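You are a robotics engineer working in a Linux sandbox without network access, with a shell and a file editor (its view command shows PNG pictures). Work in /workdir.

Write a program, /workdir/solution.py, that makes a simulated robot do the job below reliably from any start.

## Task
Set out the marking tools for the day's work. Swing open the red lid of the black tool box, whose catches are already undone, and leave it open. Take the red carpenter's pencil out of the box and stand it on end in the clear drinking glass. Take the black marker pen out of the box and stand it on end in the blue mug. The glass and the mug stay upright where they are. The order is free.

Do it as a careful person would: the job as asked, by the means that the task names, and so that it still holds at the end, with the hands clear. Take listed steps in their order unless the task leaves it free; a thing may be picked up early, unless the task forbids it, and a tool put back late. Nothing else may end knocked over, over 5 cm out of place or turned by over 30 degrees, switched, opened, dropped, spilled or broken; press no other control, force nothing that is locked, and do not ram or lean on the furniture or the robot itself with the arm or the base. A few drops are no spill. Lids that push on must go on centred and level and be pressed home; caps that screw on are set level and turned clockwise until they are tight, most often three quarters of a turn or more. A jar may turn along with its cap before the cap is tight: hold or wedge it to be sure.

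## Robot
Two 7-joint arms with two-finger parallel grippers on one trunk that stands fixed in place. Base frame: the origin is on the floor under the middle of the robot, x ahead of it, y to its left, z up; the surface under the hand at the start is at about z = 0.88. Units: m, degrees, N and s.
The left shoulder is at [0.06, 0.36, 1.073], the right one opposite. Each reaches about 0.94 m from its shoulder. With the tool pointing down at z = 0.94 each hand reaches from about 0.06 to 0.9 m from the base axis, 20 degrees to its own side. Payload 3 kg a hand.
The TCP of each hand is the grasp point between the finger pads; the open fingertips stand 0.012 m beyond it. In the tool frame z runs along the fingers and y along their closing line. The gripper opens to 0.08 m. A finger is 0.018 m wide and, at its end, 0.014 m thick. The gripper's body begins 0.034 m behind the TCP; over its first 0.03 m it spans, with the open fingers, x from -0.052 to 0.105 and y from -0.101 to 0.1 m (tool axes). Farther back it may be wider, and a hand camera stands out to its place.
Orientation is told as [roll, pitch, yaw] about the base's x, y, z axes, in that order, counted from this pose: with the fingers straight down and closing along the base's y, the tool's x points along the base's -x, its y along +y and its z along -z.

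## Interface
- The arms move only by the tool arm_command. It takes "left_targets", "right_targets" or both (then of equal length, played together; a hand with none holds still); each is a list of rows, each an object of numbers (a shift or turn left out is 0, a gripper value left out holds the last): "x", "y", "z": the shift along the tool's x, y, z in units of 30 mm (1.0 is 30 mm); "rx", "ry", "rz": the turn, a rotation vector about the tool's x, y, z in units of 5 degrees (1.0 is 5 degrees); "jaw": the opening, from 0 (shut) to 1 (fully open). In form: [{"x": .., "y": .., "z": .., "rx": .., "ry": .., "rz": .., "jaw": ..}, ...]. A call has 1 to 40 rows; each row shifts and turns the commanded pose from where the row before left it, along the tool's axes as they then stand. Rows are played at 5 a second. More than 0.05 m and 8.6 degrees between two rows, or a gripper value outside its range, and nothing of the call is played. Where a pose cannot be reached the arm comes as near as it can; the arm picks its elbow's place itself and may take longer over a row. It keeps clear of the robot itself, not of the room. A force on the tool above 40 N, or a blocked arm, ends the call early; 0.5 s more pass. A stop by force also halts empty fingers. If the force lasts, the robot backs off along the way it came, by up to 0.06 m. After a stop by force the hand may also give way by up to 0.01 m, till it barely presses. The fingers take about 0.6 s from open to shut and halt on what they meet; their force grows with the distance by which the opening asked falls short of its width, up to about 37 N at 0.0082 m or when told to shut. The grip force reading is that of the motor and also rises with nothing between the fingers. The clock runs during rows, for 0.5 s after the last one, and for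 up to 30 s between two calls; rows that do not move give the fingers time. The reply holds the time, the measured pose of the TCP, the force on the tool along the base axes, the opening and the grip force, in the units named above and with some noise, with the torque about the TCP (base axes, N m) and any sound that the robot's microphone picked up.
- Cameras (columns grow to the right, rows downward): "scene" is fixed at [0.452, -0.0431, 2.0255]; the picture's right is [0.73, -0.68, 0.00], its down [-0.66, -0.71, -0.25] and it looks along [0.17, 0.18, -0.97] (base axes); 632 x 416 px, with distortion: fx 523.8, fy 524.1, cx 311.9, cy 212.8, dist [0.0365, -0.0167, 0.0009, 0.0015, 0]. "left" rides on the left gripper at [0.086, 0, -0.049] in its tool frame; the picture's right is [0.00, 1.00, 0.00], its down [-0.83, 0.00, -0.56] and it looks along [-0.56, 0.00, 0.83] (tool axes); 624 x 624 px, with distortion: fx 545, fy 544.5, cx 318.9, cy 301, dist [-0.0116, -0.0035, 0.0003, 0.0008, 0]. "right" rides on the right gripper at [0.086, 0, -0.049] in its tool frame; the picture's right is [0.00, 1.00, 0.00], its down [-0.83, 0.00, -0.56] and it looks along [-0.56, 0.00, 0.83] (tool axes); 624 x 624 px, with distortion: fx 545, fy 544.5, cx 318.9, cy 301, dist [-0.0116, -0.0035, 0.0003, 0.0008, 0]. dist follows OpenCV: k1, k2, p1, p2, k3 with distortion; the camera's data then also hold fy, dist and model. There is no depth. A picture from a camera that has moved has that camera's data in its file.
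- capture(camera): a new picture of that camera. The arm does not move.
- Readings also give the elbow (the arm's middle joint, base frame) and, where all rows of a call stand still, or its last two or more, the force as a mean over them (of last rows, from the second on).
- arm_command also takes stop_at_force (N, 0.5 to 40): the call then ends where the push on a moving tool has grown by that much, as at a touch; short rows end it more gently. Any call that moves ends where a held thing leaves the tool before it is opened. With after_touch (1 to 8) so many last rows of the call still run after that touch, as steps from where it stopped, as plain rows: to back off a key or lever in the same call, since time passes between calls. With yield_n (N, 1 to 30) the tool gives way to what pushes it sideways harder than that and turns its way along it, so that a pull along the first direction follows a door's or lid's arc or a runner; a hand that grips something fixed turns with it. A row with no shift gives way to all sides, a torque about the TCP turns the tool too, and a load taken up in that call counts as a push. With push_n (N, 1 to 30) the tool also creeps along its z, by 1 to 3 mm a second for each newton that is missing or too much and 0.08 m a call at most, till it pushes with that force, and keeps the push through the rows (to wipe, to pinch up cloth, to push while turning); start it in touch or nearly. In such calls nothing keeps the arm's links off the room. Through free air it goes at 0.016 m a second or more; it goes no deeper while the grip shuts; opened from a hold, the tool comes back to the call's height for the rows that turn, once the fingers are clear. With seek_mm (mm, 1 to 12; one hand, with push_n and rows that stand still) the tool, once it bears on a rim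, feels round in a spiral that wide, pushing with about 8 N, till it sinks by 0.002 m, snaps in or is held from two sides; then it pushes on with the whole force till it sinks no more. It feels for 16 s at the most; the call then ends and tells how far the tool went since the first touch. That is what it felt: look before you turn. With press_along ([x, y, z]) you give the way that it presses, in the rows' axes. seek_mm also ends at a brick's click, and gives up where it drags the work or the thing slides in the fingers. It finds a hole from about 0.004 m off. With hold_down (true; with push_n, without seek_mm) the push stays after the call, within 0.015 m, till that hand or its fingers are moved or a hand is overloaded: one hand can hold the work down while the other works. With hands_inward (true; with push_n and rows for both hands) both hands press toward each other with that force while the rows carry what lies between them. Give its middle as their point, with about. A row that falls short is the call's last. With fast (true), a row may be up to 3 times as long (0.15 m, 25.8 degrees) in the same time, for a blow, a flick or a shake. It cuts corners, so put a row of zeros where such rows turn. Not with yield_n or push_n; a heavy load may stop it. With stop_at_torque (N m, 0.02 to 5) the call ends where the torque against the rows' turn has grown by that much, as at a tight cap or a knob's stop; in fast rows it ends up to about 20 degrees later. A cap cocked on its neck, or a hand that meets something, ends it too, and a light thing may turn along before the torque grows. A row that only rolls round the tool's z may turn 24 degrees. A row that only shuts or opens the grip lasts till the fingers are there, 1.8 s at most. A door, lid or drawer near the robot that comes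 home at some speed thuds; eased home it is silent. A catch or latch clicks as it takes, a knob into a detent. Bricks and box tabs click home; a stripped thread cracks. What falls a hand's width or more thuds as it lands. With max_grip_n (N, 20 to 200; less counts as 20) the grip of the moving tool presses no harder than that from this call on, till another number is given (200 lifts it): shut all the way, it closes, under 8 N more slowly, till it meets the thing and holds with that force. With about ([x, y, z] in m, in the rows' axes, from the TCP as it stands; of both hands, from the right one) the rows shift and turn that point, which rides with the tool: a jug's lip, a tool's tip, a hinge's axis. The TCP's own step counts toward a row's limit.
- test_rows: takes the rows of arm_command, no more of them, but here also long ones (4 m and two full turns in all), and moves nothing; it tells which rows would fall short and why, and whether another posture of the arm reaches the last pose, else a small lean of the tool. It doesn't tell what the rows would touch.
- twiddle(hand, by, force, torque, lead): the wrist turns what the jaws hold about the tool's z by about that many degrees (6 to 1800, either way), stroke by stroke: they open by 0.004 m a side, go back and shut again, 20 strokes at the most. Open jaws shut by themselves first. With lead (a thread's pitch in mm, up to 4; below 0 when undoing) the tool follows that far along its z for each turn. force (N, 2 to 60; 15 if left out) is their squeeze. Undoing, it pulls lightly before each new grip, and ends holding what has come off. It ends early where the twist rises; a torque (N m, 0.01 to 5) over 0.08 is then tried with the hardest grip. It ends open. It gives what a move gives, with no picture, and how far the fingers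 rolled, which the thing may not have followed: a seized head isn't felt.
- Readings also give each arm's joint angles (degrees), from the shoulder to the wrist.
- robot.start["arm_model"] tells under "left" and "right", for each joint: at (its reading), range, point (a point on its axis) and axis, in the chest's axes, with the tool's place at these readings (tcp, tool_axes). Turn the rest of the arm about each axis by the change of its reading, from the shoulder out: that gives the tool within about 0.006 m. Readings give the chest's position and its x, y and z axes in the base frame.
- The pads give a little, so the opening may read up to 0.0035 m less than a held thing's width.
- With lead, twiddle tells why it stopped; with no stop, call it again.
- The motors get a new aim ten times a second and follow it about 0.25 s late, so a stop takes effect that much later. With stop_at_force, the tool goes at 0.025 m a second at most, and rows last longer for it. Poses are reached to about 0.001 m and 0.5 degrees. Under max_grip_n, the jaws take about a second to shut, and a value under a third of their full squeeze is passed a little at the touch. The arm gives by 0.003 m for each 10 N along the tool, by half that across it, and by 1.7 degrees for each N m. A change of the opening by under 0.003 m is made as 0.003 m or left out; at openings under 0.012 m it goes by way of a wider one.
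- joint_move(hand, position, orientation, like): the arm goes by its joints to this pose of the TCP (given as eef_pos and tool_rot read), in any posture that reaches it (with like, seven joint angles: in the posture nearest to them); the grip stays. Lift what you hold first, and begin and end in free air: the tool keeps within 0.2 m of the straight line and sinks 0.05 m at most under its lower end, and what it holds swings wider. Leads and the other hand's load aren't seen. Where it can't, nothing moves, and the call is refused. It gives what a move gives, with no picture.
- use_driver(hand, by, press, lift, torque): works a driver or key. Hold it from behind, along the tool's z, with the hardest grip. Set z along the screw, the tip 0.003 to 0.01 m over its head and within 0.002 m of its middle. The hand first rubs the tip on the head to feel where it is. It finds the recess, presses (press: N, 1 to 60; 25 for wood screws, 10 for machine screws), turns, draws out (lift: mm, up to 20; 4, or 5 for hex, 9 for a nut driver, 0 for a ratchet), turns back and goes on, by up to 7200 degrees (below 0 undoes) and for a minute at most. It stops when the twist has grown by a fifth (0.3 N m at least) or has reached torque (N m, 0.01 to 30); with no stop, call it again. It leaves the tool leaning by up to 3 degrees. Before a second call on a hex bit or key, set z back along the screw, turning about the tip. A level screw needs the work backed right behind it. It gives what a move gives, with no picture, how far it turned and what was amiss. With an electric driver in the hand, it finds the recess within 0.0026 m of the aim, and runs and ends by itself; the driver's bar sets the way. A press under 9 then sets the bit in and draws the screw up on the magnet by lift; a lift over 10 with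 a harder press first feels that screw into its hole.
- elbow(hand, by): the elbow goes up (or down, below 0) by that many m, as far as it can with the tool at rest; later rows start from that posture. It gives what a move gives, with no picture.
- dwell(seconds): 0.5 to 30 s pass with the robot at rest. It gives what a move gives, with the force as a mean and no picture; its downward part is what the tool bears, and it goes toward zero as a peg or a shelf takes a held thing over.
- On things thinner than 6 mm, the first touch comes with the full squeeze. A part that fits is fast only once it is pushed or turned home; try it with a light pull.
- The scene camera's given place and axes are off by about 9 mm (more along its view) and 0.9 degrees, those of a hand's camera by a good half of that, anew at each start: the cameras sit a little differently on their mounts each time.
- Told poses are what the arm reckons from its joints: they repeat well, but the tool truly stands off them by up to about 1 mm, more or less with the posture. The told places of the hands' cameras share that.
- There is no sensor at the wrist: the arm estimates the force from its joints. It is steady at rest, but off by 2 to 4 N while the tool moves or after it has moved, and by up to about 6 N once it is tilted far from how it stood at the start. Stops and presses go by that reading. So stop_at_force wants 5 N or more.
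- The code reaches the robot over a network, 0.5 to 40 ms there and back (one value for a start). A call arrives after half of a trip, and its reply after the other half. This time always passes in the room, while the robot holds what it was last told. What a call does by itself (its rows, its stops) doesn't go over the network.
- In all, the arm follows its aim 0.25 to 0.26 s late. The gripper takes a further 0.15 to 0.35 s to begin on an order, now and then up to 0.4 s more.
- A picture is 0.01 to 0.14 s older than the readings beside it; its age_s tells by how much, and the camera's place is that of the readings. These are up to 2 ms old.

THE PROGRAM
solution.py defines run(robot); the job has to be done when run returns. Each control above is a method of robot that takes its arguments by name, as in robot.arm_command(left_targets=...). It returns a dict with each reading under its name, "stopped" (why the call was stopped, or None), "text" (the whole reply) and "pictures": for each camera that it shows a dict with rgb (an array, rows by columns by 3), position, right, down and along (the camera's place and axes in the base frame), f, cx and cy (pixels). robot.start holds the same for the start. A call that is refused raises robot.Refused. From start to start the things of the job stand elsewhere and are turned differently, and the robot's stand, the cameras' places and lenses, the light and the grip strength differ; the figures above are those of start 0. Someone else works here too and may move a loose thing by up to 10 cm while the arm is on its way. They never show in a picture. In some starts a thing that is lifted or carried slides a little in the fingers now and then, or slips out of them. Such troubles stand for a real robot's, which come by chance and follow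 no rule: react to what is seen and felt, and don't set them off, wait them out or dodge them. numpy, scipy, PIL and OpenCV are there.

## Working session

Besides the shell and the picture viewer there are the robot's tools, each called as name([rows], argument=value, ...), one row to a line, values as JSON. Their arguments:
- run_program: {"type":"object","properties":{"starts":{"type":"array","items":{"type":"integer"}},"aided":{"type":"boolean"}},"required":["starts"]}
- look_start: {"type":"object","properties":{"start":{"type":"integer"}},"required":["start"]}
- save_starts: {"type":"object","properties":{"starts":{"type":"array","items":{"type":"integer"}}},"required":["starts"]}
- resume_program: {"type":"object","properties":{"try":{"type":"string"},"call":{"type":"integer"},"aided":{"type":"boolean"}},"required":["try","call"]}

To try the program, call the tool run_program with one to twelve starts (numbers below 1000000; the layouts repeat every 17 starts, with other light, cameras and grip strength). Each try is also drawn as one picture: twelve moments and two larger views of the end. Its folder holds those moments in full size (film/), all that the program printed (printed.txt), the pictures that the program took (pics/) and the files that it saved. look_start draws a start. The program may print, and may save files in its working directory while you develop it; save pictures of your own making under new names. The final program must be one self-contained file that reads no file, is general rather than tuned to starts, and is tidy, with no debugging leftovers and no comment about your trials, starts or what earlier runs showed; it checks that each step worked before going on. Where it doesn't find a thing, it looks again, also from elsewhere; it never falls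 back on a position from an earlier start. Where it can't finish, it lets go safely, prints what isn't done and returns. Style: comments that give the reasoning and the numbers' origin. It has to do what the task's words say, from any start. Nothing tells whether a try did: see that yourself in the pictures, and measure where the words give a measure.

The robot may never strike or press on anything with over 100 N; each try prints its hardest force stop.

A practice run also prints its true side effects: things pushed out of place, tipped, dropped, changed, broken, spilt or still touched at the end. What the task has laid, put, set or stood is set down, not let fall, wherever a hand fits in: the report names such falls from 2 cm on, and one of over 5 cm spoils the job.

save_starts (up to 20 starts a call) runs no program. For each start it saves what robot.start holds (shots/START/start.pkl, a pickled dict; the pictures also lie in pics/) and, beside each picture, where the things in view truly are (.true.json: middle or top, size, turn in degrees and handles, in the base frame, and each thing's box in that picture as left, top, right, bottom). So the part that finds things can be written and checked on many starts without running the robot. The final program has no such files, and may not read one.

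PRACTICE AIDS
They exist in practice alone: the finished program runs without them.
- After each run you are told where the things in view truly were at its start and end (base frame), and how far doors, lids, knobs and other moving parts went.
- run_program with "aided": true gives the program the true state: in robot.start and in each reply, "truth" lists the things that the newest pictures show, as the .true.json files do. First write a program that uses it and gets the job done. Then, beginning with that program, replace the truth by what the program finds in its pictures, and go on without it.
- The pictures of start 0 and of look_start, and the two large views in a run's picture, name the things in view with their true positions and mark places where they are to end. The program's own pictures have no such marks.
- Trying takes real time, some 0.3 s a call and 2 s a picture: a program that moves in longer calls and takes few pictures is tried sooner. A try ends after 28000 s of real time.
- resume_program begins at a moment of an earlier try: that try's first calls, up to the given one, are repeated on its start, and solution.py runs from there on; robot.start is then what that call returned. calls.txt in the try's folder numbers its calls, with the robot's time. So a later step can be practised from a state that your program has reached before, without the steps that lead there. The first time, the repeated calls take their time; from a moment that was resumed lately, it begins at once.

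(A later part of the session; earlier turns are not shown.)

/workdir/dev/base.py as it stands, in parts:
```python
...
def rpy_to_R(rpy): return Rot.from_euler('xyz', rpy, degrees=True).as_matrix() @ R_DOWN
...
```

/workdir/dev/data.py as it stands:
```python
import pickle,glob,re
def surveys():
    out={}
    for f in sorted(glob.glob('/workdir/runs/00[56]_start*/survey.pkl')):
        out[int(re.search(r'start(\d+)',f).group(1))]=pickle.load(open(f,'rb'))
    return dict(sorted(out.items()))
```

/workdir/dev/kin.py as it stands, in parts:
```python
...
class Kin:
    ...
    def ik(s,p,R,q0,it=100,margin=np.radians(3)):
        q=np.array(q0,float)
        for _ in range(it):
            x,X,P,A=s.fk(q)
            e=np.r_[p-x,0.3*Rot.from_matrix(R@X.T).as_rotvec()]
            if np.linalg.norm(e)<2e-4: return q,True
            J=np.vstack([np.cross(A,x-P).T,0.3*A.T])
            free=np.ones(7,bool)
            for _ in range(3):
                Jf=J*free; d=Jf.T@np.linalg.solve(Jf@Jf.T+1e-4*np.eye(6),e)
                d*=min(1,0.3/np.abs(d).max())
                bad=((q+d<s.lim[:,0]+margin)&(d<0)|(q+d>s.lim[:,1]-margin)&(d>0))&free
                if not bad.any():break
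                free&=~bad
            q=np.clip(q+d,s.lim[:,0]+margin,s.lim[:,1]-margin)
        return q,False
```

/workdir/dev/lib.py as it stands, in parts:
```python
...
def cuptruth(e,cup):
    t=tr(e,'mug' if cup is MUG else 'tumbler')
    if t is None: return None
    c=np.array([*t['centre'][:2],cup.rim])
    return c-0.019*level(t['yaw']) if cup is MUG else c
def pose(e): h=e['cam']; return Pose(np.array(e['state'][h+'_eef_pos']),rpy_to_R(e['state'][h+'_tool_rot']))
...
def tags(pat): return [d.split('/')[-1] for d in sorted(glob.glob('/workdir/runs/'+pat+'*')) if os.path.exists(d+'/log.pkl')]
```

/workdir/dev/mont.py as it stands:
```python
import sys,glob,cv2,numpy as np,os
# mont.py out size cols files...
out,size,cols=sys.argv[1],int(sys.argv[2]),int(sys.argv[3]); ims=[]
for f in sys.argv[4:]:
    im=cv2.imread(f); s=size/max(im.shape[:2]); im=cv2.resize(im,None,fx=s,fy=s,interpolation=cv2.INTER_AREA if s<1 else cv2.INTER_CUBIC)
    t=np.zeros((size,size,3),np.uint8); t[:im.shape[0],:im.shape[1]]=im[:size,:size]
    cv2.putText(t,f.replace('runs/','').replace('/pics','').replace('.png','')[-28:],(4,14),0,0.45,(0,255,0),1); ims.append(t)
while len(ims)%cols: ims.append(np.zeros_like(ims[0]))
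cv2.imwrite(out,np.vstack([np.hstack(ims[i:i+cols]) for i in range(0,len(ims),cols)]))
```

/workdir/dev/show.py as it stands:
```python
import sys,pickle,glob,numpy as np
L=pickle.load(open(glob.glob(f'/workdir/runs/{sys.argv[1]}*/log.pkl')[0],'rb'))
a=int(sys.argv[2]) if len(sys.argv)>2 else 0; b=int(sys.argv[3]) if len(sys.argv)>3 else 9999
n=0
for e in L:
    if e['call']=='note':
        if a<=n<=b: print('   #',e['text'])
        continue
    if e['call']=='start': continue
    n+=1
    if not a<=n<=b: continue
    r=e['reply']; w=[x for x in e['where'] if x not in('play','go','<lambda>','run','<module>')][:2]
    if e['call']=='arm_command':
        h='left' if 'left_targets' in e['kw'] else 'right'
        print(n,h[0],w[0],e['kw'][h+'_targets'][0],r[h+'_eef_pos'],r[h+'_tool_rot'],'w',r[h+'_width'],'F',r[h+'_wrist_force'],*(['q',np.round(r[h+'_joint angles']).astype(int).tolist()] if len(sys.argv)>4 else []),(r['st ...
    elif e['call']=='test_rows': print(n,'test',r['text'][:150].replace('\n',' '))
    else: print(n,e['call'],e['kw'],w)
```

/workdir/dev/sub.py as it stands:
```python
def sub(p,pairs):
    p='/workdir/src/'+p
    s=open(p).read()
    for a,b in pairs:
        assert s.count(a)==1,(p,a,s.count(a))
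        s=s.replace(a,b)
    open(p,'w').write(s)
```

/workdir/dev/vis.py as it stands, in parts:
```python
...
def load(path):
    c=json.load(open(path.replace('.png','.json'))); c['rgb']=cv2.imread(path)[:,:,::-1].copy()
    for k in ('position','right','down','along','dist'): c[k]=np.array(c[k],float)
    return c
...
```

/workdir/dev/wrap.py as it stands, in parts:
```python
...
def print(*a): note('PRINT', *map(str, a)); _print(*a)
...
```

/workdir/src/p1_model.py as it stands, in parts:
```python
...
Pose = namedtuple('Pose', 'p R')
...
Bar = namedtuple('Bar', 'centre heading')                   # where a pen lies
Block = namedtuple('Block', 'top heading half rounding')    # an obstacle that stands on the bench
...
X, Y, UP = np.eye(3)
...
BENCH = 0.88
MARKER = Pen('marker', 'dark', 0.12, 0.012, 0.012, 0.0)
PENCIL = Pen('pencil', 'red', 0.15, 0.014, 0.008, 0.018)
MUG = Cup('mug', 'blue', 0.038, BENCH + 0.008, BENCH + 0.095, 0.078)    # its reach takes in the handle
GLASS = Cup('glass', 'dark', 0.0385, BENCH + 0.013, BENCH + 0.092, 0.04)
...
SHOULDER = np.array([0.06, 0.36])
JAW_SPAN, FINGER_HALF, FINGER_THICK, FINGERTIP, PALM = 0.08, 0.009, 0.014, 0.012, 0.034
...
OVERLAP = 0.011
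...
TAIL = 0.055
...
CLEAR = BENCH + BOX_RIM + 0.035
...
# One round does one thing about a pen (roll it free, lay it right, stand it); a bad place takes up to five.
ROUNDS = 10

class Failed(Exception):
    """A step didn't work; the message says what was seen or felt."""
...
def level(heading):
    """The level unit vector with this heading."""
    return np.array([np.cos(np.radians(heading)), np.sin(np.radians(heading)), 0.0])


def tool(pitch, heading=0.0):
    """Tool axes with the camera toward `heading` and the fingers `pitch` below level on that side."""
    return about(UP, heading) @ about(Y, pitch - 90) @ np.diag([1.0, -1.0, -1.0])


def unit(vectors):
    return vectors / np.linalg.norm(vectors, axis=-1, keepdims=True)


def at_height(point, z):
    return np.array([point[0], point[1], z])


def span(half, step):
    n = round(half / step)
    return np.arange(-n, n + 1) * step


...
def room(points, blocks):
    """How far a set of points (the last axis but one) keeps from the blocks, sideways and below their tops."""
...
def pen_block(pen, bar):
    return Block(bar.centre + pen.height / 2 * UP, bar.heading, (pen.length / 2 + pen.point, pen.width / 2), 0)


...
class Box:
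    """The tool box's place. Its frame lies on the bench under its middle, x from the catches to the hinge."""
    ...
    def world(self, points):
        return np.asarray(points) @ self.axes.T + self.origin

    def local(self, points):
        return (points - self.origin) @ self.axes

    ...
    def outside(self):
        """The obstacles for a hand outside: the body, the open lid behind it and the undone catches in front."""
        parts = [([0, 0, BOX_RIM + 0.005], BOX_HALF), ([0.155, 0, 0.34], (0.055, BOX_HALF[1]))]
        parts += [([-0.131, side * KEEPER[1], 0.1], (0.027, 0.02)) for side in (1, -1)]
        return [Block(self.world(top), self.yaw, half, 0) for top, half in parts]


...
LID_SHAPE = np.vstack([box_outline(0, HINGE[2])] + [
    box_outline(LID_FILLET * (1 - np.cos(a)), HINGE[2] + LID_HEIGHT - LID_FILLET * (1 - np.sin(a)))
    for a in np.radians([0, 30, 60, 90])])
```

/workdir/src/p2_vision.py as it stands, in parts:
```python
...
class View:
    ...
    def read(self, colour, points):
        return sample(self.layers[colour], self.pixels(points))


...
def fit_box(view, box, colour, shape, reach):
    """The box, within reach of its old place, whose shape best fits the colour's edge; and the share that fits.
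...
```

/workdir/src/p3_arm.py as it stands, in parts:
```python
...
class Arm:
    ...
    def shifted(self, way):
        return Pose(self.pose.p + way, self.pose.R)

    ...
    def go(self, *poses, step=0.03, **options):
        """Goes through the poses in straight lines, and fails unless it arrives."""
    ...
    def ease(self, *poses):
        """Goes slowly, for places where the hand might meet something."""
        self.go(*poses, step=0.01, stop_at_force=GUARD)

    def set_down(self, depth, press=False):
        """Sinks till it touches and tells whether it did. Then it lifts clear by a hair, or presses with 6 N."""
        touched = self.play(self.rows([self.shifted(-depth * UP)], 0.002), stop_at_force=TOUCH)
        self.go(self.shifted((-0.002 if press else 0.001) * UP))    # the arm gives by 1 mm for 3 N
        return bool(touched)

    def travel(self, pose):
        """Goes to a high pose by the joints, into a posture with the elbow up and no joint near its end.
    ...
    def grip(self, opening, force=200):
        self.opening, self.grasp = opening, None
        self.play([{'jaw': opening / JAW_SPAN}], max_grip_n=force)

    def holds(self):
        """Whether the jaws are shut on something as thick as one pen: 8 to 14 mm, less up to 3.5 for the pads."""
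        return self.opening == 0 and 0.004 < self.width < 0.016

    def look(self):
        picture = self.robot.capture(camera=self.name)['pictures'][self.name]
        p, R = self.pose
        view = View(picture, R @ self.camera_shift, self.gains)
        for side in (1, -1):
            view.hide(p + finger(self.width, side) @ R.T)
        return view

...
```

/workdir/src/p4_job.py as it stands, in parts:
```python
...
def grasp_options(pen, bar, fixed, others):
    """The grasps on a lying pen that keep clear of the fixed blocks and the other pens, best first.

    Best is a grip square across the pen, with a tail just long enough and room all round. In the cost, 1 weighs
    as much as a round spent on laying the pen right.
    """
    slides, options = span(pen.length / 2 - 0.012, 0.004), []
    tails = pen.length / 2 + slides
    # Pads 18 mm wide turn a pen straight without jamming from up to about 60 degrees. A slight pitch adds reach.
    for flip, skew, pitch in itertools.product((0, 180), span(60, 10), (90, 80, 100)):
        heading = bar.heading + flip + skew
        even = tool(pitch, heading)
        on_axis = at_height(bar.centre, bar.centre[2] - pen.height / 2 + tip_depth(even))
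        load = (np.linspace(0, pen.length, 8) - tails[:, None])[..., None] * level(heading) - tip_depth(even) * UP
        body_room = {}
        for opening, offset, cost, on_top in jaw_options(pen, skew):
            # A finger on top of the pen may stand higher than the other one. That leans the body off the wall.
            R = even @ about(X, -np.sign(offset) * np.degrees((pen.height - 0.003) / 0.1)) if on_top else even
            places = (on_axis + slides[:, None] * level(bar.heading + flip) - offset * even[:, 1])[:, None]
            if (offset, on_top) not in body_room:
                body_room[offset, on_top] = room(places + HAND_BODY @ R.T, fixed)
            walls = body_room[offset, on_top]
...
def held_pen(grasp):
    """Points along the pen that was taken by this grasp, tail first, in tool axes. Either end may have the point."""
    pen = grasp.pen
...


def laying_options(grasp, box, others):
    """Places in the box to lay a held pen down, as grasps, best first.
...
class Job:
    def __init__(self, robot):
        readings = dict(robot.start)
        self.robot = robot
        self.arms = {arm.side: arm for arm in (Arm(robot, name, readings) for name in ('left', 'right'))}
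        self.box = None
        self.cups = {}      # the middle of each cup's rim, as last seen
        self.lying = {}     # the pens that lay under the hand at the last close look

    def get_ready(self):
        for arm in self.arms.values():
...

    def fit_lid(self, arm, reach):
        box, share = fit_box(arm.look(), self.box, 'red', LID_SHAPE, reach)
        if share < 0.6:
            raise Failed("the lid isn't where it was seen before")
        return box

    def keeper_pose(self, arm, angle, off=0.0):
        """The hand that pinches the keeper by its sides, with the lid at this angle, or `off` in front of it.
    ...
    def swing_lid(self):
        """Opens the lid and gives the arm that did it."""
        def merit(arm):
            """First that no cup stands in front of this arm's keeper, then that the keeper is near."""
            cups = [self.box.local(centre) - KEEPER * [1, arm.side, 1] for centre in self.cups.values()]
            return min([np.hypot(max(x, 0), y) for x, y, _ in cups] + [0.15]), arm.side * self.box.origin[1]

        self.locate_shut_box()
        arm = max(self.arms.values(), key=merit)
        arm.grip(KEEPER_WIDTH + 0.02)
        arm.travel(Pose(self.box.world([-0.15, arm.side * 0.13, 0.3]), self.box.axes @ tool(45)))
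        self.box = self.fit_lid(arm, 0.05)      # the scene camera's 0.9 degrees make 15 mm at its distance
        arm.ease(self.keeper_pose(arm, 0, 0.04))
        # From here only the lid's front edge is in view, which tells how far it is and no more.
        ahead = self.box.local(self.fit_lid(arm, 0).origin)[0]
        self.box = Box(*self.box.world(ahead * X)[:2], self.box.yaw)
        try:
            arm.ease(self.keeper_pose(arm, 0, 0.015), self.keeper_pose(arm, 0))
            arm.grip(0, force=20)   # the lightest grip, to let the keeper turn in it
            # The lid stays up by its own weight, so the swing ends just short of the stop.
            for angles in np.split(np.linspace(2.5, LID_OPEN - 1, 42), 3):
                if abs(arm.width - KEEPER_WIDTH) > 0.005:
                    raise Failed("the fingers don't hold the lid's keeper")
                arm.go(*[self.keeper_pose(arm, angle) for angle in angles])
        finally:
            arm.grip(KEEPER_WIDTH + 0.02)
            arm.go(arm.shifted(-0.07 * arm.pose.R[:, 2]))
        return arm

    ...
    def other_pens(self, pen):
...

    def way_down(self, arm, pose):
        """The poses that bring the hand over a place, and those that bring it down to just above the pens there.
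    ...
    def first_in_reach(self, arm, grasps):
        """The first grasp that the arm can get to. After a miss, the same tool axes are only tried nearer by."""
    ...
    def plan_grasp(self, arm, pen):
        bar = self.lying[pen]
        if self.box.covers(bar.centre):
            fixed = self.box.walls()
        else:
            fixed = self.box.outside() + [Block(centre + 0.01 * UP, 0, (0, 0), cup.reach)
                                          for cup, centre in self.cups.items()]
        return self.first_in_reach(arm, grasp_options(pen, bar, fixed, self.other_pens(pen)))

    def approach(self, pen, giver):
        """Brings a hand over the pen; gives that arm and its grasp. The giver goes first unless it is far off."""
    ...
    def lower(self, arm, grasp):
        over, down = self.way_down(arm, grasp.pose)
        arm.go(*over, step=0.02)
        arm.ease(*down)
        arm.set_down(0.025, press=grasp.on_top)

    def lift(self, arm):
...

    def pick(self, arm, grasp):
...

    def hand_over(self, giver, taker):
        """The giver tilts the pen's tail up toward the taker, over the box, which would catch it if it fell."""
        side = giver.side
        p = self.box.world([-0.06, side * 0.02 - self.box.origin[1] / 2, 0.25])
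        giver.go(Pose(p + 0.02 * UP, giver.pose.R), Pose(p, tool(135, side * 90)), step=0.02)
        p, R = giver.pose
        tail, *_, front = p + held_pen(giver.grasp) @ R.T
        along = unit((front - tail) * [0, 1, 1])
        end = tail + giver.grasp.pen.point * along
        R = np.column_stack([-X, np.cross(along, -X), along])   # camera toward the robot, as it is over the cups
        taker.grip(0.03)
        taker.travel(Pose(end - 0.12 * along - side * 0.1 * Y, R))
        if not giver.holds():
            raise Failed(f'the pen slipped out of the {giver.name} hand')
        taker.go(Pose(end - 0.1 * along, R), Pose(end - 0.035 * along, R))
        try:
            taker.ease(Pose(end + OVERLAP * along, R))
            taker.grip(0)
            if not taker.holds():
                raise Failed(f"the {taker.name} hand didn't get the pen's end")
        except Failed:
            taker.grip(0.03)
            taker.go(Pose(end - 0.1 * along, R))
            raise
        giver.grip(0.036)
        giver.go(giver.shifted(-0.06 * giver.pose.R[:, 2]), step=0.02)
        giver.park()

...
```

```bash
cd /workdir/dev; python3 rep.py 018_start5[123] 'PRINT DROP|PRINT the fing|grasp' | sed 's/ #/\n#/g' | cut -c1-170
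```

```text
018_start51 M off 101 z [0.878, 0.893] tilt 23 P off 328 z [0.884, 0.892] tilt 180
#grasp left tcp [-0.0164 0.0475 0.016 ] head 0.455 skew 0. pitch 90 open 0.04 off -0. tail 0.056 
    44 _dropping SLIDE M left [1.6 0.4 7.8]->[ 1.4 -0.4 11.4] tilt 50
#PRINT DROP right [-0.0711 -0.2409 0.2721] 
    56 _dropping MOVE M [ -67. -222.  228.]->[  -4. -256.   14.] yaw -93.0->-39.0 tilt 154 
    57 _dropping MOVE M [  -4. -256.   14.]->[  -7. -259.    6.] yaw -39.0->-40.0 tilt 113
#grasp right tcp [ 0.0243 -0.3034 0.0134] head 0.5039 skew 40. pitch 80 open 0.076 off -0.0389 tail 0.108
#grasp right tcp [ 0.0568 -0.2776 0.0134] head -58.3085 skew -60. pitch 79 open 0.08 off 0.0961 tail 0.108 
    122 _dropping MOVE M [ -33. -300.    6.]->[ -14. -289.    6.] yaw 2.0->2.0 tilt 113
#PRINT the fingers came up without the marker
#grasp right tcp [ 0.0254 -0.3055 0.0134] head 0.6044 skew 0. pitch 80 open 0.056 off -0.008 tail 0.108
#grasp right tcp [ 0.0381 -0.3512 0.0134] head 20.6984 skew 20. pitch 79 open 0.08 off -0.0588 tail 0.108 
    189 _dropping MOVE M [ -20. -303.    5.]->[ -17. -312.    6.] yaw 1.0->1.0 tilt 23
#PRINT the fingers came up without the marker
#grasp right tcp [ 0.0258 -0.3106 0.0134] head 0.7683 skew 0. pitch 80 open 0.056 off 0.008 tail 0.108
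#grasp right tcp [ 0.0249 -0.3065 0.0134] head 0.8667 skew 0. pitch 80 open 0.056 off 0.008 tail 0.108 
    251 _dropping SLIDE M right [-45.1   0.4  16.8]->[-44.2  -0.2  20. ] tilt 22 
    255 _dropping SLIDE M right [-45.1   0.1  19.2]->[-44.7   0.1  16.9] tilt 22
#grasp right tcp [ 0.0254 -0.312 0.0134] head 0.8328 skew 0. pitch 80 open 0.04 off 0. tail 0.108
#grasp right tcp [ 0.026 -0.3093 0.0134] head 1.0569 skew 0. pitch 80 open 0.056 off 0.008 tail 0.108
#grasp right tcp [ 0.027 -0.3092 0.0134] head 1.1675 skew 0. pitch 80 open 0.048 off 0.004 tail 0.108
#grasp right tcp [-0.0217 -0.0473 0.016 ] head -0.0125 skew 0. pitch 90 open 0.04 off 0. tail 0.059
#PRINT DROP left [-0.084 0.1047 0.291 ] 
    394 _dropping MOVE P [-86.  71. 233.]->[-59. 102.   8.] yaw 91.0->98.0 tilt 180
#grasp left tcp [-0.0303 0.0832 0.0174] head -22.5458 skew 60. pitch 80 open 0.08 off -0.0082 tail 0.139
#PRINT the fingers came up without the pencil
#grasp left tcp [-0.0292 0.0825 0.0174] head -22.3927 skew 60. pitch 80 open 0.08 off -0.0082 tail 0.139 
    452 _dropping MOVE P [-60. 102.   8.]->[-58. 108.   8.] yaw 98.0->99.0 tilt 180
#PRINT the fingers came up without the pencil
#grasp left tcp [-0.031 0.0814 0.0174] head -22.3445 skew 60. pitch 80 open 0.08 off -0.0082 tail 0.139
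#PRINT the fingers came up without the pencil
#grasp left tcp [-0.031 0.0827 0.0174] head -21.8892 skew 60. pitch 80 open 0.08 off -0.0082 tail 0.139 
    505 _dropping MOVE P [-60. 103.   8.]->[-56. 110.   8.] yaw 98.0->99.0 tilt 177
#PRINT the fingers came up without the pencil
#grasp left tcp [-0.0306 0.0797 0.0174] head -22.0992 skew 60. pitch 80 open 0.08 off -0.0122 tail 0.139
#PRINT the fingers came up without the pencil
#grasp left tcp [-0.0162 0.0433 0.0174] head 38.5911 skew 120. pitch 80 open 0.08 off -0.0694 tail 0.059 
    563 _dropping MOVE P [-57. 107.   8.]->[-32.  76.   9.] yaw 98.0->98.0 tilt 169
#PRINT the fingers came up without the pencil
#grasp right tcp [0.0006 0.0165 0.0174] head 38.479 skew 120. pitch 80 open 0.08 off -0.0692 tail 0.059 
    587 _dropping MOVE P [-35.  80.   8.]->[-18.  62.   9.] yaw 98.0->98.0 tilt 176
#PRINT the fingers came up without the pencil
#grasp right tcp [ 0.0123 -0.0048 0.0174] head -142.1361 skew -60. pitch 80 open 0.08 off 0.0676 tail 0.103 
    621 _dropping MOVE P [-18.  62.   8.]->[-6. 46.  9.] yaw 98.0->97.0 tilt 175
#PRINT the fingers came up without the pencil
#grasp right tcp [-0.0194 -0.039 0.016 ] head -22.5655 skew 60. pitch 87 open 0.08 off -0.0781 tail 0.115 
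    657 _dropping MOVE P [-6. 46.  8.]->[-12.  26.   8.] yaw 97.0->98.0 tilt 180
#PRINT the fingers came up without the pencil
018_start52 M off 2 z [0.887, 1.007] tilt 90 P off 484 z [0.884, 0.898] tilt 90
#grasp left tcp [-0.011 0.0474 0.0174] head -0.0365 skew 0. pitch 80 open 0.04 off 0. tail 0.06 
    39 _dropping MOVE M [-11.  51.  10.]->[ 18. 133.  10.] yaw -180.0->136.0 tilt 113
#PRINT the fingers came up without the marker
#grasp left tcp [0.039 0.0889 0.016 ] head 163.5249 skew 210. pitch 90 open 0.08 off 0.032 tail 0.02
#PRINT DROP left [0.0068 0.0444 0.1572] 
    64 _dropping MOVE M [ 50.  48. 150.]->[54. 51. 51.] yaw 0.0->3.0 tilt 105 
    65 _dropping MOVE M [54. 51. 51.]->[36. 51. 10.] yaw 3.0->3.0 tilt 113
#grasp left tcp [0.0258 0.0475 0.016 ] head 183.874 skew 180. pitch 90 open 0.04 off 0. tail 0.06
#grasp right tcp [-0.0216 -0.0516 0.016 ] head -0.5345 skew 0. pitch 90 open 0.04 off 0. tail 0.059
#PRINT DROP right [-0.06 -0.0465 0.257 ] 
    127 _dropping MOVE P [-52. -49. 242.]->[-81.  16.  11.] yaw 126.0->93.0 tilt 90
018_start53 M off 4 z [0.887, 1.007] tilt 91 P off 442 z [0.884, 0.892] tilt 0
#grasp left tcp [-0.0154 0.0459 0.016 ] head -0.0403 skew 0. pitch 90 open 0.04 off 0. tail 0.056
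#PRINT DROP left [-0.0603 -0.0088 0.2615] 
    45 _dropping MOVE M [-57.  -3. 252.]->[-16. -11.  12.] yaw -146.0->11.0 tilt 176
#grasp left tcp [-0.0119 -0.0146 0.0174] head 8.4415 skew 0. pitch 80 open 0.024 off -0. tail 0.064 
    59 _dropping MOVE P [ -5. -46.   8.]->[   4. -100.    8.] yaw 180.0->180.0 tilt 0 
    67 _dropping SLIDE M left [-8.4  0.3  7.7]->[-6.9 -0.5  9.1] tilt 122
#grasp right tcp [ 0.0181 -0.0827 0.016 ] head 180.4521 skew 180. pitch 90 open 0.08 off -0.02 tail 0.059 
    107 _dropping SLIDE P right [17.7  0.2 10.9]->[18.3  0.3 12.9] tilt 50
#PRINT DROP left [-0.0712 0.052 0.2836] 
    119 _dropping MOVE P [-69.  12. 232.]->[-69. 100.   8.] yaw -90.0->-89.0 tilt 0
```

```bash
cd /workdir/dev; python3 show.py 018_start54 72 82 | cut -c1-150; python3 show.py 018_start54 133 142 | grep -v test| cut -c1-150; echo; python3 show.py 018_start55 125 142 q | cut -c1-190 | grep -v "test\|#  *find"; echo;  python3 show.py 018_start51 420 428 | cut -c1-150; cd ..; python3 dev/mont.py view/m.png 624 2 $(ls runs/018_start50/pics/*.png | grep -v 000_ | sed -n '7p') $(ls runs/018_start54/pics/*.png | grep -v 000_ | sed -n '7p')
```

```text
72 test every row is in reach
   # grasp left tcp [-0.0106  0.0904  0.016 ] head -5.8014 skew 0. pitch 90 open 0.08 off -0.028 tail 0.056
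73 l _dropping 1 [0.6812, 0.1195, 1.0797] [0.0, 33.9, 179.8] w 0.0796 F [-1.2, -0.9, 1.5] 
74 l _dropping 9 [0.7106, 0.0783, 1.0379] [-0.1, -0.2, 174.6] w 0.0796 F [-1.3, 0.2, 0.2] 
75 l _dropping 15 [0.7207, 0.0865, 0.9146] [-0.2, 0.1, 173.7] w 0.0796 F [-3.8, -1.4, -0.5] 
76 l _dropping 13 [0.7219, 0.0877, 0.9125] [-0.2, 0.4, 173.8] w 0.0796 F [-1.6, -0.7, 1.4] stopped in row 4 (left hand): the force on the tool changed
77 l _dropping 1 [0.7218, 0.0876, 0.913] [-0.2, 0.3, 173.8] w 0.0796 F [-0.9, -0.2, 0.3] 
78 l _dropping 1 [0.7215, 0.0877, 0.9129] [-0.3, 0.3, 173.7] w 0.0 F [-0.6, -1.3, 0.9] 
79 l _dropping 1 [0.7215, 0.0878, 0.9128] [-0.3, 0.3, 174.0] w 0.0099 F [-0.4, -0.9, 0.0] 
80 l _dropping 9 [0.7223, 0.0892, 1.0382] [0.1, 0.3, 174.0] w 0.0099 F [0.4, -0.1, 1.1] 
   # PRINT the fingers came up without the marker
81 l _dropping 9 [0.7228, 0.0892, 1.2056] [0.1, 0.3, 174.0] w 0.0099 F [-0.7, -0.3, 1.6] 
82 joint_move {'hand': 'left', 'position': [0.53, 0.36, 1.33], 'orientation': [1.2722218725854067e-14, 40.00000000000001, 180.0], 'like': [0, 0, 0, 11
133 l _dropping 1 [0.7243, 0.0915, 0.9133] [-0.4, 0.3, 174.1] w 0.0099 F [-1.1, -1.4, 1.5] 
134 l _dropping 9 [0.7254, 0.0926, 1.0391] [0.0, 0.3, 174.2] w 0.0099 F [-0.2, 0.6, 0.9] 
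   # PRINT the fingers came up without the marker
135 l _dropping 9 [0.7259, 0.0923, 1.2059] [0.1, 0.4, 174.2] w 0.0099 F [-0.7, -0.5, 0.6] 
136 joint_move {'hand': 'left', 'position': [0.53, 0.36, 1.33], 'orientation': [1.2722218725854067e-14, 40.00000000000001, 180.0], 'like': [0, 0, 0, 1
137 joint_move {'hand': 'right', 'position': [0.53, -0.36, 1.33], 'orientation': [1.2722218725854067e-14, 40.00000000000001, 180.0], 'like': [0, 0, 0,
138 capture {'camera': 'right'} ['look', 'survey']
   # find_ring locate_cup mug [ 0.7    -0.4654  0.975 ] 0.99
139 joint_move {'hand': 'left', 'position': [0.648250547992983, 0.0024278407399429863, 1.29], 'orientation': [0.0, 40.00000000000001, 179.112733578133
140 capture {'camera': 'left'} ['look', 'look_into_box']
   # fit_box look_into_box dark [ 0.734   0.0022 -1.0943] 0.94
   # find_bar sightings marker 1 [0.7328 0.1222 0.89  ] -5.9768 0.92
141 joint_move {'hand': 'left', 'position': [0.6463408142253249, 0.12387257155739599, 1.23], 'orientation': [0.0, 34.0, 178.90571870971775], 'like': [
142 l _dropping 6 [0.6867, 0.1238, 1.0789] [0.2, 33.9, 179.0] w 0.0099 F [-1.7, 0.3, -0.3] 

125 joint_move {'hand': 'left', 'position': [0.53, 0.36, 1.33], 'orientation': [1.2722218725854067e-14, 40.00000000000001, 180.0], 'like': [0, 0, 0, 110, 0, 50, -170.0]} ['travel', 'survey']
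126 capture {'camera': 'left'} ['look', 'survey']
127 joint_move {'hand': 'right', 'position': [0.7006191568582644, 0.04555267811908774, 1.29], 'orientation': [1.2722218725854067e-14, 40.00000000000001, 179.57059230964882], 'like': [0, 0, 0
128 capture {'camera': 'right'} ['look', 'look_into_box']
   # fit_box look_into_box dark [ 0.78    0.0482 -0.7116] 0.96
129 joint_move {'hand': 'right', 'position': [0.689410315936978, 0.000708744059987511, 1.23], 'orientation': [0.0, 34.00000000000002, 179.28837735404707], 'like': [0, 0, 0, 110, 0, 50, -169.
130 r _dropping 6 [0.7294, 0.0003, 1.0798] [0.1, 34.0, 179.4] w 0.03 F [2.5, 0.1, 5.7] q [31, 25, -2, 93, -28, 36, -130] 
131 capture {'camera': 'right'} ['look', 'look_at_pens']
   # grasp right tcp [-0.0213 -0.0482  0.016 ] head -0.317 skew 0. pitch 90 open 0.04 off -0. tail 0.059
133 r _dropping 1 [0.7294, 0.0004, 1.0795] [0.1, 34.0, 179.4] w 0.0401 F [2.2, 0.2, 5.9] q [31, 25, -2, 93, -28, 36, -130] 
134 r _dropping 7 [0.7528, 0.0104, 1.0385] [-0.2, 0.2, 179.5] w 0.0401 F [0.3, 1.5, 0.2] q [25, 57, 8, 35, -7, 88, -150] 
135 r _dropping 15 [0.7588, 0.0003, 0.9132] [-0.1, -0.2, 179.4] w 0.0401 F [1.6, 1.7, 0.9] q [23, 57, 9, 53, -7, 70, -150] 
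136 r _dropping 13 [0.7583, 0.0006, 0.8962] [-0.1, -0.2, 179.4] w 0.0401 F [0.2, 2.5, 0.5] q [23, 58, 9, 54, -8, 68, -149] stopped in row 13 (right hand): the force on the tool changed by as
137 r _dropping 1 [0.7586, 0.0008, 0.8973] [-0.1, -0.2, 179.4] w 0.0401 F [1.1, 1.8, -1.4] q [23, 58, 9, 54, -8, 68, -149] 
138 r _dropping 1 [0.7586, 0.0008, 0.8974] [-0.1, -0.2, 179.5] w 0.0132 F [1.1, 1.9, -1.3] q [23, 58, 9, 54, -8, 68, -149] 
139 r _dropping 10 [0.7583, 0.0, 1.0374] [-0.1, -0.3, 179.4] w 0.0132 F [0.7, 2.0, 1.3] q [24, 61, 9, 28, -8, 91, -151] 
140 r _dropping 26 [0.7237, 0.004, 1.1304] [-0.2, -0.1, 179.5] w 0.0132 F [0.6, 0.7, 0.0] q [28, 52, 3, 30, -2, 98, -150] 
   # PRINT the right arm fell short of its pose

420 l _dropping 1 [0.6788, 0.1988, 1.0807] [-0.2, 33.7, 180.0] w 0.0799 F [0.1, -0.3, -0.6] 
421 l _dropping 12 [0.6992, 0.1699, 1.0372] [2.8, -9.9, 157.2] w 0.0799 F [0.7, -1.6, 1.0] 
422 l _dropping 15 [0.6986, 0.1808, 0.9164] [2.8, -9.9, 157.7] w 0.0799 F [-0.5, -1.9, -0.5] 
423 l _dropping 13 [0.6993, 0.1805, 0.9035] [2.9, -9.9, 157.7] w 0.0799 F [-0.8, -3.0, 0.8] stopped in row 9 (left hand): the force on the tool change
424 l _dropping 1 [0.6989, 0.1805, 0.9034] [3.0, -9.8, 157.7] w 0.0799 F [-0.4, -2.4, 3.6] 
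425 l _dropping 1 [0.6991, 0.1796, 0.9023] [3.4, -9.9, 157.5] w 0.0 F [-0.5, -4.2, 2.5] 
426 l _dropping 1 [0.6994, 0.1806, 0.9019] [2.9, -10.0, 157.7] w 0.0099 F [0.1, -0.6, 2.2] 
427 l _dropping 10 [0.6983, 0.1805, 1.0375] [2.9, -10.0, 157.6] w 0.0099 F [0.2, -2.1, 0.1] 
   # PRINT the fingers came up without the pencil
428 l _dropping 9 [0.6979, 0.1815, 1.206] [2.9, -9.9, 157.6] w 0.0099 F [-0.1, -2.5, -0.3] 
```

View /workdir/view/m.png

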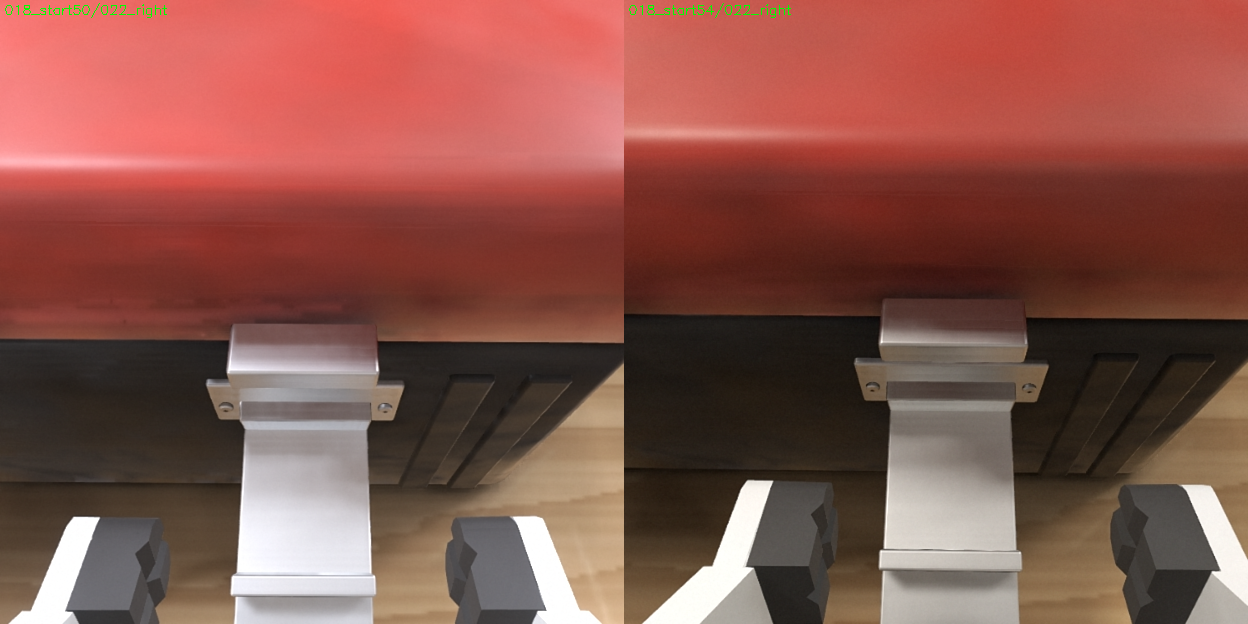

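```bash
cd /workdir/dev; python3 - <<'E'
from sub import sub
sub('p4_job.py',[
# pen must reach past the pads
("""    slides, options = span(pen.length / 2 - 0.012, 0.004), []
    tails = pen.length / 2 + slides
""","""    options = []
"""),
("""        heading = bar.heading + flip + skew
""","""        heading = bar.heading + flip + skew
        slides = span(pen.length / 2 - FINGER_HALF / level(skew)[0] - 0.004, 0.004)     # past both pads' corners
        tails = pen.length / 2 + slides
"""),
# lid close-up is only a refinement
('''    def fit_lid(self, arm, reach):
        box, share = fit_box(arm.look(), self.box, 'red', LID_SHAPE, reach)
        if share < 0.6:
            raise Failed("the lid isn't where it was seen before")
        return box

''',''),
("""        self.box = self.fit_lid(arm, 0.05)      # the scene camera's 0.9 degrees make 15 mm at its distance
        arm.ease(self.keeper_pose(arm, 0, 0.04))
        # From here only the lid's front edge is in view, which tells how far it is and no more.
        ahead = self.box.local(self.fit_lid(arm, 0).origin)[0]
        self.box = Box(*self.box.world(ahead * X)[:2], self.box.yaw)
""","""        # The scene camera's 0.9 degrees are 15 mm at its distance, so the lid's corner is sought within 50.
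        self.box, share = fit_box(arm.look(), self.box, 'red', LID_SHAPE, 0.05)
        if share < 0.5:
            raise Failed("the lid isn't where it was seen before")
        arm.ease(self.keeper_pose(arm, 0, 0.04))
        # From here only the front edge shows, which tells how far it is and no more. It mirrors the bench, so
        # less of it is red.
        box, share = fit_box(arm.look(), self.box, 'red', LID_SHAPE, 0)
        if share > 0.25:
            self.box = Box(*self.box.world(self.box.local(box.origin) * X)[:2], self.box.yaw)
"""),
("""        arm.set_down(0.025, press=grasp.on_top)
""","""        for _ in range(3):
            arm.set_down(0.025)
            height = arm.pose.p[2] - grasp.pose.p[2]
            if height < grasp.pen.height + 0.002:
                break
            arm.go(arm.shifted(0.002 * unit(over[-1].p - at_height(down[-1].p, CLEAR) - 1e-6 * X)))
        return height
"""),
])
E
grep -n "def lower" -A32 ../src/p4_job.py
cat > t28.py <<'E'
from lib import *
import multiprocessing as mp
cv2.setNumThreads(0)
LAY=[]
for tag in tags('01[5678]'):
    L=pickle.load(open(f'/workdir/runs/{tag}/log.pkl','rb')); K={}
    for e in L:
        if e['call']!='note':
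            for t in e['reply'].get('truth',[]): K.setdefault(t['name'],t)
    e={'truth':list(K.values())}
    LAY.append((Box(*K['tool box']['centre'][:2],0),cuptruth(e,MUG),cuptruth(e,GLASS)))
def job(i):
    rng=np.random.default_rng(i); box,mug,glass=LAY[i%len(LAY)]
    pen,cup,side=((MARKER,mug,-1),(PENCIL,glass,1))[i%2]
    fixed=box.outside()+[Block(c+.01*UP,0,(0,0),k.reach) for k,c in((MUG,mug),(GLASS,glass))]
    real=box.outside()+[Block(c,0,(0,0),.04) for c in(mug,glass)]
    while 1:
        a=np.array([.71,box.origin[1]/2,0]); p=a+rng.uniform(0,1)*(cup-a); h=rng.uniform(0,360)
        bar=Bar(at_height(p+rng.uniform(.03,.1)*level(h),BENCH+pen.height/2),h)
        if room(bar.centre+np.outer(np.linspace(-.5,.5,9)*pen.length,level(h)),real)>.007 and bar.centre[0]>.48: break
    o=grasp_options(pen,bar,fixed,[])
    def ok(g):
        d=g.pose.p[:2]-SHOULDER*[1,side]; return np.hypot(*d)<.77 and (side*(g.heading-np.degrees(np.arctan2(d[1],d[0])))+20)%360<260
    g=next((g for g in o if ok(g)),None)
    if g is None: return 'none'
    if g.on_top: return 'on top'
    n=len(laying_options(g,box,[pen_block(PENCIL,Bar(box.world([-.005,-.05,.008]),0))] if pen is MARKER else []))
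    return 'ok' if n>1 else f'unlayable {pen.name} {g.tail:.3f} {round(np.degrees(np.arcsin(min(1,-g.pose.R[2,2]))))}'
import collections
with mp.Pool(2) as p: print(collections.Counter(p.map(job,range(80))))
E
timeout 570 python3 t28.py
```

```text
283:    def lower(self, arm, grasp):
284-        over, down = self.way_down(arm, grasp.pose)
285-        arm.go(*over, step=0.02)
286-        arm.ease(*down)
287-        for _ in range(3):
288-            arm.set_down(0.025)
289-            height = arm.pose.p[2] - grasp.pose.p[2]
290-            if height < grasp.pen.height + 0.002:
291-                break
292-            arm.go(arm.shifted(0.002 * unit(over[-1].p - at_height(down[-1].p, CLEAR) - 1e-6 * X)))
293-        return height
294-
295-    def lift(self, arm):
296-        arm.go(Pose(at_height(arm.pose.p, CLEAR), arm.pose.R), step=0.015)
297-
298-    def pick(self, arm, grasp):
299-        arm.grip(grasp.opening)
300-        self.lower(arm, grasp)
301-        arm.grip(0)
302-        if arm.holds():
303-            arm.grasp = grasp._replace(on_top=False)
304-        else:
305-            arm.grip(arm.width + 0.01)      # leaves whatever else is between the fingers
306-        self.lift(arm)
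307-        if not arm.holds():
308-            raise Failed(f'the fingers came up without the {grasp.pen.name}')
309-
310-    def lay_down(self, arm):
311-        options = laying_options(arm.grasp, self.box, self.other_pens(arm.grasp.pen))
312-        self.lower(arm, self.first_in_reach(arm, options))
313-        arm.grip(0.03)
314-        self.lift(arm)
315-
Counter({'ok': 38, 'none': 16, 'on top': 10, 'unlayable pencil 0.139 80': 3, 'unlayable pencil 0.135 80': 3, 'unlayable marker 0.104 80': 3, 'unlayable marker 0.100 80': 2, 'unlayable pencil 0.131 80': 1, 'unlayable marker 0.108 80': 1, 'unlayable pencil 0.139 90': 1, 'unlayable pencil 0.135 90': 1, 'unlayable pencil 0.127 90': 1})
```

```bash
cd /workdir/dev; cat > t29.py <<'E'
from lib import *
for tag in tags('01[245678]'):
    L=pickle.load(open(f'/workdir/runs/{tag}/log.pkl','rb')); st={}; rel={}; out=[]
    for e in L:
        if e['call']=='note': continue
        r=e['reply']; st.update({k:v for k,v in r.items() if k!='truth'})
        if e['call']!='arm_command': continue
        for t in r.get('truth',[]):
            k={'marker pen':'M','carpenter pencil':'P'}.get(t['name'])
            if not k: continue
            hs=[h for h in('left','right') if .004<st[h+'_width']<.018 and np.linalg.norm(np.array(t['centre'])-st[h+'_eef_pos'])<.09]
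            if len(hs)!=1: rel.pop(k,None); continue
            h=hs[0]; q=rpy_to_R(st[h+'_tool_rot']).T@(np.array(t['centre'])-st[h+'_eef_pos'])
            if k in rel and rel[k][0]==h and 'set_down' not in e['where'] and np.linalg.norm(q-rel[k][1])>.003: out.append(f"{k}{'E' if q[2]>.035 else 'x'}{((q-rel[k][1])*1e3).round().astype(int)}")
            rel[k]=(h,q)
    if out: print(tag,*out)
E
python3 t29.py
```

```text
015_start35 Mx[-1 -1  3]
015_start42 Mx[0 0 4]
016_start45 Px[0 1 3]
016_start49 Mx[0 0 5]
018_start51 Mx[ 0 -1  4] Mx[ 1 -1  3]
018_start54 Px[0 0 7] Px[-13  15  50]
```

```bash
cd /workdir/dev; python3 - <<'E'
from sub import sub
sub('p1_model.py',[
('''def unit(vectors):''','''def pointing(along):
    """Tool axes with the fingers along a direction across the bench, and the camera toward the robot."""
    return np.column_stack([-X, np.cross(along, -X), along])


def unit(vectors):'''),
("ROUNDS = 10","ROUNDS = 12"),
])
sub('p3_arm.py',[
('''    def set_down(self, depth, press=False):
        """Sinks till it touches and tells whether it did. Then it lifts clear by a hair, or presses with 6 N."""''',
'''    def set_down(self, depth):
        """Sinks till it touches, lifts clear by a hair and tells whether it did touch."""'''),
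("        self.go(self.shifted((-0.002 if press else 0.001) * UP))    # the arm gives by 1 mm for 3 N\n","        self.go(self.shifted(0.001 * UP))\n"),
])
s=open('/workdir/src/p4_job.py').read()
a=s.index('    def lower(self'); b=s.index('    def lift(self')
s=s[:a]+'''    def lower(self, arm, grasp):
        """Brings the hand down till it touches, and gives how far above the floor that was."""
        over, down = self.way_down(arm, grasp.pose)
        arm.go(*over, step=0.02)
        arm.ease(*down)
        for _ in range(3):
            arm.set_down(0.025)
            height = arm.pose.p[2] - grasp.pose.p[2]
            if height < grasp.pen.height + 0.002:
                break
            arm.go(arm.shifted(0.15 * (down[0].p - down[1].p)))     # higher than a pen: it rubs on a wall
        return height

'''+s[b:]
a=s.index('    def hand_over(self'); b=s.index('        taker.grip(0.03)\n        taker.travel')
s=s[:a]+'''    def offer(self, giver, pen):
        """Holds the pen's free end out to the other hand; gives that end and the direction from it along the pen.

        This is done over the box, which catches a pen that slips, and no farther out than both arms reach.
        """
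        side, place = giver.side, self.box.origin
        p = np.array([min(place[0] - 0.02, 0.72), place[1] / 2 + side * 0.02, BENCH + 0.25])
        if giver.grasp is None:
            # Hands that point at each other reach 0.1 below the pen.
            giver.go(Pose(p + 0.05 * (UP + side * Y), pointing(-side * Y)), step=0.02)
            p, R = giver.pose
            return p + (pen.length - OVERLAP) * R[:, 2], side * Y
        giver.go(giver.shifted(min(p[0] - giver.pose.p[0], 0) * X), Pose(p, tool(135, side * 90)), step=0.02)
        p, R = giver.pose
        tail, *_, front = p + held_pen(giver.grasp) @ R.T
        along = unit((front - tail) * [0, 1, 1])
        return tail + pen.point * along, along

    def hand_over(self, giver, taker, pen):
        end, along = self.offer(giver, pen)
        R = pointing(along)
'''+s[b:]
open('/workdir/src/p4_job.py','w').write(s)
sub('p4_job.py',[
("""        taker.grip(0.03)
        taker.travel(Pose(end - 0.12 * along - side * 0.1 * Y, R))
""","""        taker.grip(0.04)    # as wide as fits under the giver's body, in case the pen has slid
        taker.travel(Pose(end - 0.12 * along + taker.side * 0.1 * Y, R))
"""),
("f'the pen slipped out of the {giver.name} hand'","f'the {pen.name} slipped out of the {giver.name} hand'"),
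('''f"the {taker.name} hand didn't get the pen's end"''','''f"the {taker.name} hand didn't get the {pen.name}'s end"'''),
("""        except Failed:
            taker.grip(0.03)
""","""        except Failed:
            taker.grip(0.04)
"""),
("""        self.lower(arm, grasp)
        arm.grip(0)
""","""        if self.lower(arm, grasp) > 0.004:
            arm.go(arm.shifted(-0.003 * UP))    # a finger stands on the pen: about 6 N on it let the jaws roll it
        arm.grip(0)
"""),
("""        if not arm.holds():
            raise Failed(f'the fingers came up""","""        if not arm.holds():
            self.misses.append((self.lying[grasp.pen], grasp))
            raise Failed(f'the fingers came up"""),
("""        self.lying = {}     # the pens that lay under the hand at the last close look
""","""        self.lying = {}     # the pens that lay under the hand at the last close look
        self.misses = []    # where a pen lay, and the grasp that didn't get it
"""),
("""        return self.first_in_reach(arm, grasp_options(pen, bar, fixed, self.other_pens(pen)))
""","""        options = grasp_options(pen, bar, fixed, self.other_pens(pen))
        for lay, miss in self.misses:
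            if np.linalg.norm(lay.centre - bar.centre) < 0.005:     # what left the pen lying as it was comes last
                options.sort(key=lambda g: g.on_top == miss.on_top and np.linalg.norm(g.pose.p - miss.pose.p) < 0.015)
        return self.first_in_reach(arm, options)
"""),
("""        if not taker.holds():
            arm, grasp = self.approach(pen, giver)
            self.pick(arm, grasp)
            if arm is taker or grasp.tail < TAIL:
                return False    # tidying up lays it where the giver can take it by its middle
            self.hand_over(giver, taker)
""","""        if not (taker.holds() or giver.holds()):
            arm, grasp = self.approach(pen, giver)
            self.pick(arm, grasp)
            if grasp.tail < TAIL:
                return False    # tidying up lays it where it can be taken by its middle
            if arm is taker:    # a hand can't take an end from itself, so the pen goes there and back
                self.hand_over(taker, giver, pen)
        if giver.holds():
            self.hand_over(giver, taker, pen)
"""),
])
E
grep -n "def hand_over" -A28 ../src/p4_job.py; cat > swap.py <<'E'

# dev: let the wrong hand pick the pens
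_approach = Job.approach
Job.approach = lambda self, pen, giver: _approach(self, pen, self.arms[-giver.side])
E
./build.sh dev/swap.py
```

```text
344:    def hand_over(self, giver, taker, pen):
345-        end, along = self.offer(giver, pen)
346-        R = pointing(along)
347-        taker.grip(0.04)    # as wide as fits under the giver's body, in case the pen has slid
348-        taker.travel(Pose(end - 0.12 * along + taker.side * 0.1 * Y, R))
349-        if not giver.holds():
350-            raise Failed(f'the {pen.name} slipped out of the {giver.name} hand')
351-        taker.go(Pose(end - 0.1 * along, R), Pose(end - 0.035 * along, R))
352-        try:
353-            taker.ease(Pose(end + OVERLAP * along, R))
354-            taker.grip(0)
355-            if not taker.holds():
356-                raise Failed(f"the {taker.name} hand didn't get the {pen.name}'s end")
357-        except Failed:
358-            taker.grip(0.04)
359-            taker.go(Pose(end - 0.1 * along, R))
360-            raise
361-        giver.grip(0.036)
362-        giver.go(giver.shifted(-0.06 * giver.pose.R[:, 2]), step=0.02)
363-        giver.park()
364-
365-    def poise(self, arm, pen, place, foot_z, heading=180):
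366-        """The hand that holds the pen by its end with the foot at this height, aimed at a cup's middle.
367-
368-        The camera is toward the robot, away from the tools at the back of the bench. The pen is upright unless
369-        the arm has to lean it to reach; up to 20 degrees it still passes the rim by 10 mm.
370-        """
371-        outward = level(arm.from_shoulder(place)[1])
372-        middle = at_height(place, BENCH + 0.05)
1080 solution.py
```

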